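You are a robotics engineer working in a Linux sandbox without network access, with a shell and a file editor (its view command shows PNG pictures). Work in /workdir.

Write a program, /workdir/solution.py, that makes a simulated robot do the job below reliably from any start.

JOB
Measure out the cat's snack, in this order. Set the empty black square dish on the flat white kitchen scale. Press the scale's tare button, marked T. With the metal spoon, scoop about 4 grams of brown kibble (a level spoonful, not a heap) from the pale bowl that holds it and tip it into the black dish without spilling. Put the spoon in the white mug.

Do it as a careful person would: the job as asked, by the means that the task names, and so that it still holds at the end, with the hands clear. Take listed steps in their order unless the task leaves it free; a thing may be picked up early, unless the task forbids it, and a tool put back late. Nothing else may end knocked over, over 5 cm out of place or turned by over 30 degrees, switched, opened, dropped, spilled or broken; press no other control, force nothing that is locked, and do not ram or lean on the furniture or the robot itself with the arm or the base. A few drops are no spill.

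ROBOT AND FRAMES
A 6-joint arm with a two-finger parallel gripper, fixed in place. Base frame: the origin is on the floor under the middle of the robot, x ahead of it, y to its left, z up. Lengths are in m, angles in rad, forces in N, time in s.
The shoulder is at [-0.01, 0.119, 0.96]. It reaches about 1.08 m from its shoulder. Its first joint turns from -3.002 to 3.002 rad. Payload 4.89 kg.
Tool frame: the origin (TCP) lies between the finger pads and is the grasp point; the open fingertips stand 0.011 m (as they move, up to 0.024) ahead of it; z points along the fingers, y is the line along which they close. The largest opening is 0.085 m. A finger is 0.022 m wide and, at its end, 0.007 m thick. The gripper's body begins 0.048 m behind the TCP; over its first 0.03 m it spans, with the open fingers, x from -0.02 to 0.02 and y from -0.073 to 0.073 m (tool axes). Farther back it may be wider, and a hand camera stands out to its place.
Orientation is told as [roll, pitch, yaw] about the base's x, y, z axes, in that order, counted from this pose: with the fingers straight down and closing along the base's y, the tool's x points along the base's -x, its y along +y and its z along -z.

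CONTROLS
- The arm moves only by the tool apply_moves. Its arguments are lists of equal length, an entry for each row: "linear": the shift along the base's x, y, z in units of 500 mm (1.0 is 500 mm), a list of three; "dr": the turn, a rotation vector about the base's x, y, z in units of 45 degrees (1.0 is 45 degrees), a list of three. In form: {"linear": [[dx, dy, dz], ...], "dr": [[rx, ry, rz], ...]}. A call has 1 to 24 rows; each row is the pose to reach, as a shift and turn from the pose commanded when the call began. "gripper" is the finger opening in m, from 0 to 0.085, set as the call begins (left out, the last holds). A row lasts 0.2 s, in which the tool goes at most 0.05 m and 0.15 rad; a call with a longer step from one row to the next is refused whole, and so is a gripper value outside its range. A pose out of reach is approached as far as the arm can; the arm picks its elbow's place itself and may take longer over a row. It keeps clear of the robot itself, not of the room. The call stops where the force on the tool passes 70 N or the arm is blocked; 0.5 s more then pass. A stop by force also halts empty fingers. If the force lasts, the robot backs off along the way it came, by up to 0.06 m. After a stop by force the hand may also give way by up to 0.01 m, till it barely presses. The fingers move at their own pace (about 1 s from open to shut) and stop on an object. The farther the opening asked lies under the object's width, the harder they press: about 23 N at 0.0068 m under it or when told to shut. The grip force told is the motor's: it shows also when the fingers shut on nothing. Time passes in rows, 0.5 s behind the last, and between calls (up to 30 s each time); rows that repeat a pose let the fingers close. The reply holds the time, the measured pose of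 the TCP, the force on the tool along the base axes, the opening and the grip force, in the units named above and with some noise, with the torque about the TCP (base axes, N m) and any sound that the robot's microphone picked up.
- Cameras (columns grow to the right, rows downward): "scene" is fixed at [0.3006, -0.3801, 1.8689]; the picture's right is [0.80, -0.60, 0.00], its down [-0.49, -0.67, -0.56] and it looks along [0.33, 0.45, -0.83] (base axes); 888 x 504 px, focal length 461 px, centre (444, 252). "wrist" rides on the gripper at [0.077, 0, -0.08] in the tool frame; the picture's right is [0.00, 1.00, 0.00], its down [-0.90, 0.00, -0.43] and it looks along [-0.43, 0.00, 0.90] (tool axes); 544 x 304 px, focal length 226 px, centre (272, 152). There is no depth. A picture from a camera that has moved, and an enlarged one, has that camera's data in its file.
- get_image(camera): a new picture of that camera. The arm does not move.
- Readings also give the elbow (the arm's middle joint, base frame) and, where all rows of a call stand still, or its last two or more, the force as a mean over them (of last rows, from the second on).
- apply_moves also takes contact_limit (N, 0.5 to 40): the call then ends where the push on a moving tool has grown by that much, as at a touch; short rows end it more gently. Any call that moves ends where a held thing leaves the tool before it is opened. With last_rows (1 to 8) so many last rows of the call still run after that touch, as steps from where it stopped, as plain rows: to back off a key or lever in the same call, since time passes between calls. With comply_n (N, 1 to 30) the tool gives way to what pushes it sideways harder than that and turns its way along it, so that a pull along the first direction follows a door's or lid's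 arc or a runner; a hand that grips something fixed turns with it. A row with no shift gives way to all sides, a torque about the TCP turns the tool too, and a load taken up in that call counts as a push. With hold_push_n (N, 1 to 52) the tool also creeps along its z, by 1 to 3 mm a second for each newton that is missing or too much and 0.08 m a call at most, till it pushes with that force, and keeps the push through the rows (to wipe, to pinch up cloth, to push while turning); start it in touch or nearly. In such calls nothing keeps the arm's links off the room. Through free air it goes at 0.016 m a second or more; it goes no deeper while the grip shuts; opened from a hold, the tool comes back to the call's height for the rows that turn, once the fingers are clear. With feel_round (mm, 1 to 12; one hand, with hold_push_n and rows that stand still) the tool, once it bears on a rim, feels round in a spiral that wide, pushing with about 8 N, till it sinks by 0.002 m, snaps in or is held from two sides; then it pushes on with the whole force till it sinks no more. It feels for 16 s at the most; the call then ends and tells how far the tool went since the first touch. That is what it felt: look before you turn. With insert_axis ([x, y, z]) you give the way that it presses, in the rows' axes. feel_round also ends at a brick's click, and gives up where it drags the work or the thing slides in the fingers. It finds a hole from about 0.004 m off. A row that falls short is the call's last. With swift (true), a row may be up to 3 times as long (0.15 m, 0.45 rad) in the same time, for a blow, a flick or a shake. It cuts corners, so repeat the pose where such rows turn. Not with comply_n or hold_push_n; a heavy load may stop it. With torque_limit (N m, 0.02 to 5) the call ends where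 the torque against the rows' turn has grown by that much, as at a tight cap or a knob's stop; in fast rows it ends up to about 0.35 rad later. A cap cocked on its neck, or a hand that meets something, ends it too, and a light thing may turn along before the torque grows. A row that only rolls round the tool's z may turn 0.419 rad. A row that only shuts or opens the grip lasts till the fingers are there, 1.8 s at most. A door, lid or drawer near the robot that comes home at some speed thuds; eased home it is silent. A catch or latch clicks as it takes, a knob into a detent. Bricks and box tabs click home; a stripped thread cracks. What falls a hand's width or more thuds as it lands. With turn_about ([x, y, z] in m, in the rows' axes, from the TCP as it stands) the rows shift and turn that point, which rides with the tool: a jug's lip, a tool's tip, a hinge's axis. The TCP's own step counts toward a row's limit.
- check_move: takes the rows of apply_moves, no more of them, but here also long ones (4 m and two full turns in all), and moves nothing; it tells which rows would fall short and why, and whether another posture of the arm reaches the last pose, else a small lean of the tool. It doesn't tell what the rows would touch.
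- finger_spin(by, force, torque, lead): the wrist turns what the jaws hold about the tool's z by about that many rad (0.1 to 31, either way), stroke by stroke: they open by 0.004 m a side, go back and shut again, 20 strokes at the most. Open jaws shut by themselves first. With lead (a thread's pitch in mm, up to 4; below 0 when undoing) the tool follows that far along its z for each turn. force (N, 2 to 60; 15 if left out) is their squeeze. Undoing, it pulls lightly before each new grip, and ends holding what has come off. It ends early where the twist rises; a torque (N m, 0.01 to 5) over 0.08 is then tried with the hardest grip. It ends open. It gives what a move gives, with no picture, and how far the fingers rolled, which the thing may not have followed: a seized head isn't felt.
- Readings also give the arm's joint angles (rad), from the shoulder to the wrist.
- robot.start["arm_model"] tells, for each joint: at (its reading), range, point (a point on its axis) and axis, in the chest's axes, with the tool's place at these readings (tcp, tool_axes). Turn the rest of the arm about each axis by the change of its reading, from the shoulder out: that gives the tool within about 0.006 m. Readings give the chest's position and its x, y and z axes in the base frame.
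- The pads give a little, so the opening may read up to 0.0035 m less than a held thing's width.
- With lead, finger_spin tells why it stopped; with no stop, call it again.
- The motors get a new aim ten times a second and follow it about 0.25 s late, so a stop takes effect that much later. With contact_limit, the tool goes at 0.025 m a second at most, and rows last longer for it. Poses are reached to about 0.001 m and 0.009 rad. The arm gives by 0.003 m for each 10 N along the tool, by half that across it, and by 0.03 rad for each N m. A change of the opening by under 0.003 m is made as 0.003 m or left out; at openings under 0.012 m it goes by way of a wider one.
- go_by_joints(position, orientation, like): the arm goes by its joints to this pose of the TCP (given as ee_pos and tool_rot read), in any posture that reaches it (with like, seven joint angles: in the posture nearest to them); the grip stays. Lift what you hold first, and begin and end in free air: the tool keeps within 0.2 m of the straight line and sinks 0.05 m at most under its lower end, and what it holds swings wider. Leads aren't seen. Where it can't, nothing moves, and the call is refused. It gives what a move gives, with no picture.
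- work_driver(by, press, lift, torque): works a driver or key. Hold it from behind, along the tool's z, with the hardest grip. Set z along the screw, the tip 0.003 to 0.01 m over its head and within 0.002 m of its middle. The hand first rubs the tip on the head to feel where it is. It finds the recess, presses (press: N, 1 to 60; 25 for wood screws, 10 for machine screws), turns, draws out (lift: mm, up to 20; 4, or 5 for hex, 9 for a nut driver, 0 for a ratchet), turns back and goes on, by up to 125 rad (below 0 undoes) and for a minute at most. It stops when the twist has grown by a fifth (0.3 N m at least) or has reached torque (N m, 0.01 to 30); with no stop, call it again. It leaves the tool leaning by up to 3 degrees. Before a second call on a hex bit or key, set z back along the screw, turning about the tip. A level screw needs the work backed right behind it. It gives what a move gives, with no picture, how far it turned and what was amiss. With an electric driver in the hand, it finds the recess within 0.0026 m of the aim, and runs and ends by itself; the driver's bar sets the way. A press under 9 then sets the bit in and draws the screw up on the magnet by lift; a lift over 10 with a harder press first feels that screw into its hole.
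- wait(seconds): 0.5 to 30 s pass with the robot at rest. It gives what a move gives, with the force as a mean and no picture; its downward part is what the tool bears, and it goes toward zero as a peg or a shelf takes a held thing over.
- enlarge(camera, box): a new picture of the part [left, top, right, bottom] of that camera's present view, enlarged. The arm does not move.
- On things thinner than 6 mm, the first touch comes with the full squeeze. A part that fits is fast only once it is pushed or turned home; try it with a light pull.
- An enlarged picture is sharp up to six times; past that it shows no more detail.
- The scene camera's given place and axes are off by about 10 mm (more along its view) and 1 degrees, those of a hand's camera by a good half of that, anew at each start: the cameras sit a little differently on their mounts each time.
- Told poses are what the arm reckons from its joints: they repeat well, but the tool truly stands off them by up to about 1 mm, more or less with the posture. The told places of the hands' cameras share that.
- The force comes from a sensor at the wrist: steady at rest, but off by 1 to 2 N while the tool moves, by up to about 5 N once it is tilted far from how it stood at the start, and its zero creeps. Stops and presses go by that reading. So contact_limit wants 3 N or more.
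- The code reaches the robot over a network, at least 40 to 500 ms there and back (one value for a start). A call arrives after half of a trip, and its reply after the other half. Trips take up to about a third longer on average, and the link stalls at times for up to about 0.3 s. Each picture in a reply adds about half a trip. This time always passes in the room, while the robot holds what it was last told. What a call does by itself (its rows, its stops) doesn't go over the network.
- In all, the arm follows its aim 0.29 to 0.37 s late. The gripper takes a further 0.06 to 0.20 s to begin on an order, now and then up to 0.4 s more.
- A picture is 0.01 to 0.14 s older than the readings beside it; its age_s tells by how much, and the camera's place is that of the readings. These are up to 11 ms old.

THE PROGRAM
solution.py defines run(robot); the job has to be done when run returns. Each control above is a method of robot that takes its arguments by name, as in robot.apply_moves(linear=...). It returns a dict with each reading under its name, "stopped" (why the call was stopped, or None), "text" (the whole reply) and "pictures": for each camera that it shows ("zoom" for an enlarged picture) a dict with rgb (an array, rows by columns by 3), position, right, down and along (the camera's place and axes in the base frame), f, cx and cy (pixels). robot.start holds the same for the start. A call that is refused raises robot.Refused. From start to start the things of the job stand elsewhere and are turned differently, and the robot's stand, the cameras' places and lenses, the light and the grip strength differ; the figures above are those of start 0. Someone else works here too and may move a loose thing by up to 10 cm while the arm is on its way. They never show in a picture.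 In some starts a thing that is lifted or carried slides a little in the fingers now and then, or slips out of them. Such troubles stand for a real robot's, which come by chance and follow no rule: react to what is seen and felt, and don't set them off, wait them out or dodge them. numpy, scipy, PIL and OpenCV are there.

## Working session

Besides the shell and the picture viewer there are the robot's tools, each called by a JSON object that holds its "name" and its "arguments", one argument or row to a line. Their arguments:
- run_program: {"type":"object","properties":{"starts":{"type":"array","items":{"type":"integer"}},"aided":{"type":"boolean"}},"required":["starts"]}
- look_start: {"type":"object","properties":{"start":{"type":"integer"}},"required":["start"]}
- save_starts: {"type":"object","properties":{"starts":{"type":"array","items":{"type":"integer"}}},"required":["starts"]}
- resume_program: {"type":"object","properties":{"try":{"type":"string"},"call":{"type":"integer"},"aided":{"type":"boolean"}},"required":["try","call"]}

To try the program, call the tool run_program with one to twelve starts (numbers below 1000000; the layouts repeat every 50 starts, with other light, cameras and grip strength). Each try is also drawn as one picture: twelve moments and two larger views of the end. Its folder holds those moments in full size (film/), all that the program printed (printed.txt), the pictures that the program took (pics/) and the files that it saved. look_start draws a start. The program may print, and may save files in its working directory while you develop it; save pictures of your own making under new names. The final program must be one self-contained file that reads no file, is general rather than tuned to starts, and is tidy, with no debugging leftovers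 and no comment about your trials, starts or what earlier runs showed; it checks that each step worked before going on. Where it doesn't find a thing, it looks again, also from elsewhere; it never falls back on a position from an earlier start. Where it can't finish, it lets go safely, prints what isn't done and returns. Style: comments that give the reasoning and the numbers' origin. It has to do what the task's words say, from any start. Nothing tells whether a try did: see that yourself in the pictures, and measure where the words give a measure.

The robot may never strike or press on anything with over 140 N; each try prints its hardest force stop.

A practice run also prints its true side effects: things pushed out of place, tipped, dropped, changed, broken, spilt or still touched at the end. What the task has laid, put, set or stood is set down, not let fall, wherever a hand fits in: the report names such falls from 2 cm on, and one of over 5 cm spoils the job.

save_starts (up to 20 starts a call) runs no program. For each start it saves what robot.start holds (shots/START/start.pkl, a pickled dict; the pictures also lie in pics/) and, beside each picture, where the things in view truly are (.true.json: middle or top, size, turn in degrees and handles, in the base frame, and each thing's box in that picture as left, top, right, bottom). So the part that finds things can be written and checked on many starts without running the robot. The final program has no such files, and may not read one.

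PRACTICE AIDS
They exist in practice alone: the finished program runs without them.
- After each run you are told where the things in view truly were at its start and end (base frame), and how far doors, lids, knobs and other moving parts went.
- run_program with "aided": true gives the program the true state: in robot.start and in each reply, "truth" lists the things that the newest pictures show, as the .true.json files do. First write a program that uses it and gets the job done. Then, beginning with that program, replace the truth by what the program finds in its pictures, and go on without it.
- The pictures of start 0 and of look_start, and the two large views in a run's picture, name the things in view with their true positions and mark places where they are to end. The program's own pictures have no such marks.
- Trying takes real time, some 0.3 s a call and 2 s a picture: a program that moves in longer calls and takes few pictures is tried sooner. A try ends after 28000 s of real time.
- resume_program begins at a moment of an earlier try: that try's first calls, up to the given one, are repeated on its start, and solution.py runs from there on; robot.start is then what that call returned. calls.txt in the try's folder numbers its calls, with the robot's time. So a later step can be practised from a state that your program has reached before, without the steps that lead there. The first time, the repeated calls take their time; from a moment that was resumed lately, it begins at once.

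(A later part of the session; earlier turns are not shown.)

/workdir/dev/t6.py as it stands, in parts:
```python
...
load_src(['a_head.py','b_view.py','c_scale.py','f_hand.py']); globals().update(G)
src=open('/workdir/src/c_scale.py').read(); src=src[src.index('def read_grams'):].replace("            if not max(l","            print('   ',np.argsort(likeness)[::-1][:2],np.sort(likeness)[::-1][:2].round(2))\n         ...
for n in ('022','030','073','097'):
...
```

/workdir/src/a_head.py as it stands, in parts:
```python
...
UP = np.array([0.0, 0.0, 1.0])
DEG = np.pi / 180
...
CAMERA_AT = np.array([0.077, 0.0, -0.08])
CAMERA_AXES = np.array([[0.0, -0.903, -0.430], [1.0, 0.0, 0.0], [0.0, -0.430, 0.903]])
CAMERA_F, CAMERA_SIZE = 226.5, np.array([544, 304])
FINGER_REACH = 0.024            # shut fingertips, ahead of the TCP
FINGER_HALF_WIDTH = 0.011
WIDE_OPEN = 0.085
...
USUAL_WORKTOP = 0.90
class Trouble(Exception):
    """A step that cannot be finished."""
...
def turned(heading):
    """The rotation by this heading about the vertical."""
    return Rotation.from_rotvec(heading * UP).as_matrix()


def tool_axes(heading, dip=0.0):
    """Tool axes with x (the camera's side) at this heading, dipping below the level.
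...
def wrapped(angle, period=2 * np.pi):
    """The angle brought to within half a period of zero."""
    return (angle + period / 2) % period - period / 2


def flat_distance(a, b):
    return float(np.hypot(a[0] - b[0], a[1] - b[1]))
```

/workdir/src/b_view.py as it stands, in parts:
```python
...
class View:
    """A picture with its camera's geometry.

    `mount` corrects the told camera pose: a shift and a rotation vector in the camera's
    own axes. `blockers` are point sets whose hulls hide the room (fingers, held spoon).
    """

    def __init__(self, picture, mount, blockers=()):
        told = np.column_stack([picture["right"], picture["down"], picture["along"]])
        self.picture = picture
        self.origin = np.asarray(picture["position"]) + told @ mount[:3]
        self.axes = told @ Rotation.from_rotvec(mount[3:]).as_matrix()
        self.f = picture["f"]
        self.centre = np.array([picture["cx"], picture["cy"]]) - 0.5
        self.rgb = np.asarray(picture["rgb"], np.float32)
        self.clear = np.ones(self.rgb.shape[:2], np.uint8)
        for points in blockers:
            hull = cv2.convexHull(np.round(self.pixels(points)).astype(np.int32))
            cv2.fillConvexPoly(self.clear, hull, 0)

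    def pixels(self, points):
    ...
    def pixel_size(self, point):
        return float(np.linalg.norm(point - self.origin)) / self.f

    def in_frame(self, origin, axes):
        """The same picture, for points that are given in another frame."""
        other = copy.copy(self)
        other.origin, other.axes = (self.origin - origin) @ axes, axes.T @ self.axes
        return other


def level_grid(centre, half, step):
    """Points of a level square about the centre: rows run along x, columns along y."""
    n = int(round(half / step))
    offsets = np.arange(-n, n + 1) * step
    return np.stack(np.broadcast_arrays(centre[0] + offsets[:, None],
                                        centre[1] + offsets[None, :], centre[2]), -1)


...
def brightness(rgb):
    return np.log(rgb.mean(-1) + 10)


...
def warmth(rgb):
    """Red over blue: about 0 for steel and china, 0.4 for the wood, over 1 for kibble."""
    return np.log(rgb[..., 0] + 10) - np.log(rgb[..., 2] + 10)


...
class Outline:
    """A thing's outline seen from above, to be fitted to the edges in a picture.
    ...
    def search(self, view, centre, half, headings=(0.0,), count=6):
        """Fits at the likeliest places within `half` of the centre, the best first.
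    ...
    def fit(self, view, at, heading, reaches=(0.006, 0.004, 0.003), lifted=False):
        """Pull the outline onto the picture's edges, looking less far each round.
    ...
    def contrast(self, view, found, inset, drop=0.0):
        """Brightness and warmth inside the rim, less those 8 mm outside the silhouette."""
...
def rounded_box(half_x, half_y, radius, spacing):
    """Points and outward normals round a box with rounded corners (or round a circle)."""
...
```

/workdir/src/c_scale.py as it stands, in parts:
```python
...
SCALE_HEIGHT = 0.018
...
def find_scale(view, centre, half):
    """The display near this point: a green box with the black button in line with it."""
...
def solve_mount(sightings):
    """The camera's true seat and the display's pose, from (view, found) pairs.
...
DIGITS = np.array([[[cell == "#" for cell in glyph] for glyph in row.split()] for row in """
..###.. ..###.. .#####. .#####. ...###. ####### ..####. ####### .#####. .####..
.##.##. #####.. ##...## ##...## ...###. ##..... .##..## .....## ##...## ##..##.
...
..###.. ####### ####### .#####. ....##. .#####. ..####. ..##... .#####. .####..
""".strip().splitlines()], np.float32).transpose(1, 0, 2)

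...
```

```bash
cd /workdir && python - <<'EOF'
s=open('src/c_scale.py').read()
a=s.index('..###.. ..###..'); b=s.index('""".strip()')
G={0:"..###.. .##.##. ##...## ##...## ##...## ##...## ##...## .##.##. ..###..",
1:"...##.. #####.. ...##.. ...##.. ...##.. ...##.. ...##.. ..###.. #######",
2:".#####. ###.### .....## ....### ...###. ..###.. .##.... ###.... #######",
3:"..####. .##.### .....## ....##. ..####. ....### ##...## ###.### .#####.",
4:"...###. ...###. ..####. .##.##. .#..##. ##..##. ####### ....##. ....##.",
5:".###### .##.... .##.... .#####. .##.### .....## .#...## ###.### .####..",
6:"..####. .##.### ##..... ######. ####### ##...## ##...## .##.### .#####.",
7:"####### ....### ....##. ...##.. ...##.. ..##... ..##... ..##... .###...",
8:".#####. ###.### ##...## .##.##. .#####. ##...## ##...## ###.### .#####.",
9:".#####. ###.##. ##...## ##...## ####### .###### .....## ###.##. .####.."}
s=s[:a]+''.join(' '.join(G[d].split()[r] for d in range(10))+'\n' for r in range(9))+s[b:]
open('src/c_scale.py','w').write(s)

s=open('src/b_view.py').read()
s=s.replace('''    `mount` corrects the told camera pose: a shift and a rotation vector in the camera's
    own axes. `blockers` are point sets whose hulls hide the room (fingers, held spoon).
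    """

    def __init__(self, picture, mount, blockers=()):''','''    `mount` corrects the told camera pose: a shift and a rotation vector in the camera's
    own axes.
    """

    def __init__(self, picture, mount):''')
s=s.replace('''        for points in blockers:
            hull = cv2.convexHull(np.round(self.pixels(points)).astype(np.int32))
            cv2.fillConvexPoly(self.clear, hull, 0)
''','''
    def hide(self, points):
        """Count what lies behind the hull of these points as out of sight."""
        hull = cv2.convexHull(np.round(self.pixels(points)).astype(np.int32))
        cv2.fillConvexPoly(self.clear, hull, 0)
''')
open('src/b_view.py','w').write(s)
EOF
cat > src/d_things.py <<'EOF'


# ---------------------------------------------------------------------------------------
# The loose things

DISH_HALF, DISH_HEIGHT = 0.0505, 0.044
DISH_REACH = 0.064              # from its middle to a corner
BOWL_RADIUS, BOWL_HEIGHT = 0.0653, 0.043
MUG_RADIUS, MUG_WALL, MUG_HEIGHT, MUG_FLOOR = 0.039, 0.0035, 0.096, 0.013

# The spoon's frame: origin under its tip as it lies, x from the handle to the tip.
SPOON_LENGTH, HANDLE_THICKNESS = 0.179, 0.003
CUP_HALF, CUP_HEIGHT = np.array([0.0275, 0.0175]), 0.008

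PIECE_RADIUS = 0.0043
PIECE_GRAMS = 0.43              # the scale's reading over the count of pieces in the dish


def cup_rim():
    """Points and normals of the cup's elliptic rim, but for the stretch at the handle."""
    angles = np.linspace(-155 * DEG, 155 * DEG, 44)
    circle = np.column_stack([np.cos(angles), np.sin(angles)])
    normals = circle / CUP_HALF
    return (circle - (1, 0)) * CUP_HALF, normals / np.linalg.norm(normals, axis=1)[:, None]


def spoon_outline():
    """The cup's rim, both edges of the handle (7 mm wide, growing to 14 mm) and its end."""
    points, normals = (list(part) for part in cup_rim())
    heights = [CUP_HEIGHT] * len(points)
    for share in np.linspace(0.05, 0.95, 28):
        x = -2 * CUP_HALF[0] - share * (SPOON_LENGTH - 2 * CUP_HALF[0])
        for side in (1, -1):
            points.append((x, side * 0.0035 * (1 + share)))
            normals.append((0.0, side))
    for y in (-0.003, 0.0, 0.003):
        points.append((-SPOON_LENGTH, y))
        normals.append((-1.0, 0.0))
    heights += [HANDLE_THICKNESS] * (len(points) - len(heights))
    return Outline(np.array(points), np.array(normals), [(0.0, np.array(heights))], warmth, 0.07)


def mug_outline():
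    """The mug's rim is a bright ring: its inner edge, and its outer edge facing in."""
    points, normals = rounded_box(MUG_RADIUS, MUG_RADIUS, MUG_RADIUS, 0.004)
    return Outline(np.vstack([points - MUG_WALL * normals, points]), np.vstack([normals, -normals]),
                   [(0.0, MUG_HEIGHT)], brightness, 0.08)


# Colour tests, each set about half way between the thing's own contrast and none.

def is_black(outline, view, found):
    return np.median(outline.contrast(view, found, 0.012)[0]) < -0.7


def holds_kibble(outline, view, found):
    return np.percentile(outline.contrast(view, found, 0.045, drop=0.032)[1], 75) > 0.35


def is_steel(outline, view, found):
    brighter, warmer = outline.contrast(view, found, 0.003)
    return np.median(warmer) < -0.12 and abs(np.median(brighter)) < 0.7


def is_white(outline, view, found):
    rim = view.colours((found.at + outline.rings[0])[None])[0]
    return np.median(brightness(rim)) > np.median(brightness(view.rgb))


# `least_score` is low where part of the outline never shows: the dish's foot in its own
# shadow, the mug's rim in front of its own white wall.
Thing = namedtuple("Thing", "name outline headings least_score colour_test")

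DISH = Thing("dish", Outline(*rounded_box(DISH_HALF, DISH_HALF, 0.018, 0.004),
                             [(0.0, DISH_HEIGHT), (0.002, 0.004)], brightness, 0.2),
             tuple(np.arange(0, 90, 6) * DEG), 0.55, is_black)
BOWL = Thing("bowl", Outline(*rounded_box(BOWL_RADIUS, BOWL_RADIUS, BOWL_RADIUS, 0.004),
                             [(0.0, BOWL_HEIGHT), (0.0053, 0.026), (0.009, 0.0155), (0.013, 0.01)],
                             lambda rgb: warmth(rgb) - brightness(rgb), 0.12),
             (0.0,), 0.55, holds_kibble)
SPOON = Thing("spoon", spoon_outline(), tuple(np.arange(0, 360, 4) * DEG), 0.7, is_steel)
MUG = Thing("mug", mug_outline(), (0.0,), 0.48, is_white)
CUP = Outline(*cup_rim(), [(0.0, CUP_HEIGHT)], warmth, 0.07)


def spot(thing, view, centre, half):
    """The thing, if the picture shows it within `half` of the centre and near enough."""
    for found in thing.outline.search(view, centre, half, thing.headings):
        # Past 2.3 mm to a pixel, any streak passes for an edge.
        if (found.score >= thing.least_score and view.pixel_size(found.at) < 0.0023
                and thing.colour_test(thing.outline, view, found)):
            return found
    return None


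def count_pieces(views):
    """The pieces of kibble on the held spoon, from pictures given in the spoon's frame.

    The pictures are taken from places side by side: the load stays put in them, while
    the kibble in the bowl below shifts and drops out. What is left is covered with discs
    of a piece's size, those along its free edge first, so that heaped pieces count too.
    """
    radius = 10
    grid = level_grid(np.array([-0.015, 0.0, CUP_HEIGHT + PIECE_RADIUS]), 0.038,
                      PIECE_RADIUS / radius)
    colours, seen = zip(*(view.colours(grid) for view in views))
    colours, seen = [cv2.GaussianBlur(rgb, (0, 0), 0.8) for rgb in colours], np.all(seen, 0)
    warm = np.min([warmth(rgb) for rgb in colours], 0)
    steel, kibble = np.percentile(warm[seen], [15, 98])
    brown = seen & (warm > steel + max(0.38 * (kibble - steel), 0.3))
    if not brown.any():
        return 0
    shades = np.array([brightness(rgb) - np.median(brightness(rgb)[brown]) for rgb in colours])
    load = brown & (np.ptp(shades, axis=0) < 0.18)

    def share(mask, inner, outer):
        distance = np.hypot(*np.mgrid[-13:14, -13:14]) / radius
        ring = ((distance >= inner) & (distance <= outer)).astype(np.float32)
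        return cv2.filter2D(mask.astype(np.float32), -1, ring / ring.sum())

    bare = seen & ~load
    outside, free_edge = share(bare, 0.0, 0.9), share(bare, 1.05, 1.25)
    rows, columns = np.indices(load.shape)
    count = 0
    while True:
        gain = share(load, 0.0, 1.0)
        merit = np.where((outside < 0.12) & (gain > 0.15), gain + free_edge - 3 * outside, -np.inf)
        row, column = np.unravel_index(merit.argmax(), merit.shape)
        if merit[row, column] == -np.inf:
            return count
        load &= np.hypot(rows - row, columns - column) > 1.1 * radius
        count += 1
EOF
cat > src/f_hand.py <<'EOF'


# ---------------------------------------------------------------------------------------
# The arm

# The TCP's place, and the tool's heading and dip as in tool_axes.
Pose = namedtuple("Pose", "at heading dip")


def shifted(pose, shift):
    return pose._replace(at=pose.at + shift)


class Hand:
    """Moves the tool along straight legs and takes pictures with its camera."""

    def __init__(self, robot):
        self.robot = robot
        self.mount = np.zeros(6)
        self.focal = robot.start["pictures"]["wrist"]["f"]
        self.least_opening = None       # while something is held: less means it is gone
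        self._note(robot.start)
        self.aim, self.aim_axes = self.at, self.axes

    def _note(self, reply):
        self.at = np.array(reply["ee_pos"], float)
        self.axes = Rotation.from_euler("xyz", reply["tool_rot"]).as_matrix() @ tool_axes(np.pi)
        self.opening = reply["opening"]
        self.joints = reply["joint angles"]
        if self.holds and (self.opening < self.least_opening
                           or "left the" in (reply["stopped"] or "")):
            self.least_opening = None
            self.aim, self.aim_axes = self.at, self.axes
            raise Slipped

    @property
    def holds(self):
        return self.least_opening is not None

    @property
    def pose(self):
        """The commanded pose, its heading counted so that the wrist's stop is not crossed."""
        side = np.cross(UP, self.aim_axes[:, 1])
        by_joints = np.pi + self.joints[0] - self.joints[-1]
        return Pose(self.aim, by_joints + wrapped(np.arctan2(side[1], side[0]) - by_joints),
                    np.arctan2(-self.aim_axes[2, 0], -self.aim_axes[2, 2]))

    def nearest_heading(self, heading):
        """The heading, or the nearest that the last joint's +-3.05 rad allow from here."""
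        middle = np.pi + self.joints[0]
        return middle + np.clip(wrapped(heading - middle), -3.0, 3.0)

    def try_move(self, *poses, step=0.04, turn=0.13, hold=0, **options):
        """Go through the poses, at most `step` and `turn` to a row; False if cut short."""
        rows, last = [], self.pose
        for pose in poses:
            swing = np.hypot(pose.heading - last.heading, pose.dip - last.dip)
            count = int(max(np.linalg.norm(pose.at - last.at) / step, swing / turn)) + 1
            for share in np.arange(1, count + 1) / count:
                at, heading, dip = (a + (b - a) * share for a, b in zip(last, pose))
                rows.append((at, tool_axes(heading, dip)))
            last = pose
        rows += rows[-1:] * hold
        return all(self._run(rows[i:i + 24], options) for i in range(0, len(rows), 24))

    def _run(self, rows, options):
        reply = self.robot.apply_moves(
            linear=[((at - self.aim) / 0.5).tolist() for at, _ in rows],
            dr=[(Rotation.from_matrix(axes @ self.aim_axes.T).as_rotvec() / (45 * DEG)).tolist()
                for _, axes in rows], **options)
        self._note(reply)
        at, axes = rows[-1]
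        lag = Rotation.from_matrix(self.axes @ axes.T).as_rotvec()
        done = (not reply["stopped"] and np.linalg.norm(self.at - at) < 0.008
                and np.linalg.norm(lag) < 0.05)
        # Rows count from the commanded pose, which is not told. After a whole move it is
        # the last row; leaning a quarter toward the reading bleeds off old errors without
        # doubling the arm's 1 mm scatter. After a stop it is where the tool stands.
        share = 0.25 if done else 1.0
        self.aim = at + share * (self.at - at)
        self.aim_axes = Rotation.from_rotvec(share * lag).as_matrix() @ axes
        return done

    def move(self, *poses, **options):
        if not self.try_move(*poses, **options):
            raise Trouble("the arm was stopped on its way")

    def touches(self, pose, limit=3):
        """Creep toward the pose; whether a push of `limit` newtons ended the move."""
        return not self.try_move(pose, step=0.002, contact_limit=limit)

    def rise(self, height, **options):
        self.move(shifted(self.pose, height * UP), **options)

    def open(self, opening):
        """Let go, giving the fingers the second that they need."""
        self.least_opening = None
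        self.try_move(self.pose, hold=4, gripper=opening)

    def shut_on(self, least, most):
        """Shut the fingers; whether they now hold something of about this thickness."""
        self.try_move(self.pose, hold=5, gripper=0.0)
        if least < self.opening < most:
            self.least_opening = least
        return self.holds

    def _view(self, reply, camera):
        """The reply's picture, less what each finger and its links hide."""
        self._note(reply)
        view = View(reply["pictures"][camera], self.mount)
        gap = self.opening / 2
        tip = FINGER_REACH + 0.002 - 0.013 * (self.opening / WIDE_OPEN) ** 2
        for side in (1, -1):
            pad = [(x, side * y, z) for x in (-0.013, 0.013) for y in (gap - 0.002, gap + 0.011)
                   for z in (tip, tip - 0.04)]
            links = [(x, side * y, z) for x in (-0.016, 0.016) for y, z in
                     ((gap - 0.002, tip - 0.035), (gap + 0.02, tip - 0.035),
                      (max(gap - 0.02, 0.0), -0.05), (0.075, -0.05))]
            for part in (pad, links):
                view.hide(self.at + np.array(part) @ self.axes.T)
        return view

    def look(self):
        return self._view(self.robot.get_image(camera="wrist"), "wrist")

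    @property
    def camera(self):
        """The camera's true place and axes in the tool's frame."""
        return (CAMERA_AT + CAMERA_AXES @ self.mount[:3],
                CAMERA_AXES @ Rotation.from_rotvec(self.mount[3:]).as_matrix())

    def look_closely(self, points):
        """An enlarged picture that takes in these points, as far as the camera sees them."""
        at, axes = self.camera
        local = ((points - self.at) @ self.axes - at) @ axes
        pixels = CAMERA_SIZE / 2 + self.focal * local[:, :2] / local[:, 2:]
        size = CAMERA_SIZE * np.clip((np.ptp(pixels, axis=0) / CAMERA_SIZE).max(), 0.17, 1.0)
        corner = np.clip((pixels.min(0) + pixels.max(0) - size) / 2, 0, CAMERA_SIZE - size)
        box = [int(value) for value in (*corner, *(corner + size))]
        return self._view(self.robot.enlarge(camera="wrist", box=box), "zoom")

    def pose_to_see(self, target, pixel, distance, heading, dip):
        """The pose from which the target shows at this pixel, this far from the camera."""
        ray = np.append((np.array(pixel) - CAMERA_SIZE / 2) / self.focal, 1.0)
        offset = CAMERA_AT + CAMERA_AXES @ ray * distance / np.linalg.norm(ray)
        return Pose(target - tool_axes(heading, dip) @ offset, heading, dip)


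# The spoon is pinched by its handle's edges, with the cup under the camera. The tool is
# tilted in that grip, which keeps it more upright when the spoon points down; any more
# tilt leaves too little pad on the 3 mm edge.
GRIP_TILT = 11 * DEG
PAD_HEEL = np.array([-FINGER_HALF_WIDTH, 0.0, FINGER_REACH])


class HeldSpoon:
    """Where the spoon sits in the hand. It can slide, and pivot about the pads' heel."""

    def __init__(self, hand):
        self.hand = hand
        self.tilt, self.aside = GRIP_TILT, 0.0
        # A load overhangs the tip: the picture's top edge should pass 16 mm beyond it.
        camera, axes = hand.camera
        edge = axes @ (0.0, -CAMERA_SIZE[1] / 2 / hand.focal, 1.0) @ self.axes
        origin = (camera - PAD_HEEL) @ self.axes
        in_sight = origin[0] + edge[0] * (CUP_HEIGHT + PIECE_RADIUS - origin[2]) / edge[2]
        self.length = self.first_length = float(np.clip(in_sight - 0.016, 0.083, 0.093))

    @property
    def axes(self):
        sin, cos = np.sin(self.tilt), np.cos(self.tilt)
        return np.array([[cos, 0.0, sin], [0.0, -1.0, 0.0], [sin, 0.0, -cos]])

    def in_tool(self, points):
        return PAD_HEEL + (np.asarray(points) + (self.length, self.aside, 0.0)) @ self.axes.T

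    def in_base(self, points):
        return self.hand.at + self.in_tool(points) @ self.hand.axes.T

    def own(self, view):
        """The picture just taken, in the spoon's frame."""
        return view.in_frame(self.in_base(np.zeros(3)), self.hand.axes @ self.axes)

    def pose(self, tip, heading, pitch):
        """The tool's pose for the spoon's tip at this point, pitched down by so much."""
        dip = pitch - self.tilt
        return Pose(tip - tool_axes(heading, dip) @ self.in_tool(CUP_HEIGHT * UP), heading, dip)

    def measure(self, view):
        """Take the seat from the cup's rim in the picture; whether it is still a good one."""
        found = CUP.fit(self.own(view), np.zeros(3), 0.0, (0.006, 0.003, 0.002), lifted=True)
        if found.score > 0.5:
            self.tilt -= found.at[2] / (self.length - CUP_HALF[0])
            self.length += found.at[0]
            self.aside += found.at[1]
        return (abs(self.tilt - GRIP_TILT) < 7 * DEG and abs(self.aside) < 0.006
                and abs(self.length - self.first_length) < 0.006)

    def hide_in(self, view, margin):
        """Mask the handle, and the cup with this margin round it."""
        rim = CUP.rings[0] + margin * CUP.normals
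        view.hide(self.in_base(rim))
        view.hide(self.in_base([(x, y, 0.002) for x in (-0.05, -0.12) for y in (-0.008, 0.008)]))
        return view
EOF
sed -i 's/^CAMERA_F, CAMERA_SIZE = .*/CAMERA_SIZE = np.array([544, 304])/' src/a_head.py
cat > src/g_job.py <<'EOF'


# ---------------------------------------------------------------------------------------
# The job

TARGET_GRAMS = 4

# Tall appliances line the back of the worktop, from 0.16 behind the scale's display. The
# hand travels in a lane in front of them, which leaves room for its own width.
LANE = 0.055
LANE_LIMIT = 0.09

# The spoon works along the worktop, toward the robot's right: the hand then leans over
# the lane, and not toward the appliances or the robot's own body.
STROKE = 270 * DEG

# Calibration views of the display: heading, dip, pixel and distance.
CALIBRATION = [(180, 0, (272, 90), 0.19), (180, 0, (420, 110), 0.27), (255, 25, (330, 130), 0.22),
               (255, -20, (272, 125), 0.20), (180, 20, (140, 70), 0.24), (105, 25, (220, 60), 0.20),
               (105, -20, (272, 140), 0.21)]


def least_pitch(reach, height):
    """The flattest the spoon can lie with its tip there and its handle clear of the rim."""
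    pitches = np.arange(0, 80, 0.25) * DEG
    over_rim = (height + (reach + BOWL_RADIUS - 0.004) * np.tan(pitches)
                - CUP_HEIGHT / np.cos(pitches) - BOWL_HEIGHT)
    return pitches[np.argmax(over_rim > 0.003)]


class Job:
    def __init__(self, robot):
        self.hand = Hand(robot)
        self.worktop = USUAL_WORKTOP
        self.scale = None
        self.front = None           # the display's x when first seen; the lane counts from it
        self.last_seen = {}
        self.spoon = None           # its seat, while it is held
        self.spoon_rest = None      # where it was picked up

    def above(self, at, height):
        return np.array([at[0], at[1], self.worktop + height])

    def in_lane(self, at):
        return np.array([self.front + LANE, at[1], at[2]])

    def on_scale(self, offset):
        return self.scale.at + turned(self.scale.heading) @ offset

    def travel(self, pose, **options):
        """A free move. A long one goes up first, and along the lane before it goes down."""
        here = self.hand.pose
        if flat_distance(here.at, pose.at) < 0.1 and abs(here.heading - pose.heading) < 0.5:
            legs = []
        else:
            height = max(here.at[2], pose.at[2]) * UP
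            legs = [end._replace(at=np.array([min(end.at[0], self.front + LANE), end.at[1], 0.0])
                                 + height) for end in (here, pose)]
            legs.insert(0, here._replace(at=here.at * (1, 1, 0) + height))
        self.hand.move(*legs, pose, **options)

    # Finding things

    def get_bearings(self):
        """Look along the worktop, and calibrate the camera on the scale's display."""
        views = []
        # The first three stations take in the worktop within reach; the others look again
        # from higher up and from farther to the sides.
        for x, y, height in ((0.54, 0.35, 0.29), (0.54, 0.05, 0.29), (0.54, -0.28, 0.29),
                             (0.5, -0.5, 0.33), (0.6, -0.25, 0.35), (0.45, -0.1, 0.33),
                             (0.5, 0.55, 0.33)):
            if self.scale is not None and len(views) >= 3:
                break
            self.hand.move(Pose(self.above((x, y), height), np.pi, 5 * DEG), gripper=WIDE_OPEN)
            views.append((self.hand.look(), (x + 0.1, y)))
            self.scale = self.scale or find_scale(views[-1][0],
                                                  self.above((x + 0.08, y), SCALE_HEIGHT), 0.25)
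        if self.scale is None:
            raise Trouble("the scale was not found")
        self.calibrate()
        self.front, self.worktop = self.scale.at[0], self.scale.at[2] - SCALE_HEIGHT
        for view, centre in views:
            view.set_mount(self.hand.mount)
        for thing in (DISH, BOWL, SPOON, MUG):
            sightings = [spot(thing, view, self.above(centre, 0.0), 0.22) for view, centre in views]
            sightings = sorted(filter(None, sightings), key=lambda found: -found.score)
            self.last_seen[thing.name] = [found.at for found in sightings]

    def calibrate(self):
        for _ in range(3):
            sightings = []
            for heading, dip, pixel, distance in CALIBRATION:
                self.hand.move(self.hand.pose_to_see(self.scale.at, pixel, distance,
                                                     heading * DEG, dip * DEG))
                view = self.hand.look()
                found = find_scale(view, self.scale.at, 0.14)
                if found is not None:
                    sightings.append((view, found))
            if len(sightings) >= 5:
                mount, scale, misfit = solve_mount(sightings)
                # A good fit leaves 0.3 mm; more means that the scale was moved meanwhile.
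                if misfit < 0.0008:
                    self.hand.mount, self.scale = mount, scale
                    return
            if sightings:
                self.scale = sightings[-1][1]
        raise Trouble("the camera could not be calibrated on the scale")

    def look_at(self, at, height=0.15):
        """A picture from the lane, with the hand empty and the point well in sight."""
        depth = at[0] + 0.034 - self.front - LANE_LIMIT
        stand = self.above(at, height + np.clip(depth, 0.0, 0.11)) + (0.034 - max(depth, 0.0), 0, 0)
        # Dipping the camera's side turns its view toward the back.
        dip = np.clip(np.arctan2(depth, stand[2] + 0.08 - at[2]), 0.0, 30 * DEG)
        self.travel(Pose(stand, np.pi, dip), gripper=WIDE_OPEN)
        return self.hand.look()

    def locate(self, thing):
        """Find a thing from close by: where it was last seen, else all along the worktop."""
        sweep = [self.above((self.front + depth, y), 0.0) for depth in (0.06, 0.22)
                 for y in self.scale.at[1] + np.arange(0.0, 0.9, 0.2)]
        for guess in self.last_seen[thing.name] + sweep:
            # A thing far from the guess is confirmed by a second picture, taken above it.
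            for half in (0.14, 0.03):
                middle = guess - thing.outline.rings[0].mean(0) * (0, 0, -1)
                view = self.look_at(middle)
                found = self.spot_near(thing, view, guess, half)
                if found is None:
                    break
                centre = found.at + turned(found.heading) @ thing.outline.rings[0].mean(0) * (1, 1, 0)
                if flat_distance(centre, guess) < 0.03:
                    self.last_seen[thing.name] = [centre]
                    return found
                guess = centre
        raise Trouble(f"the {thing.name} was not found")
EOF
```

```text
(no output)
```

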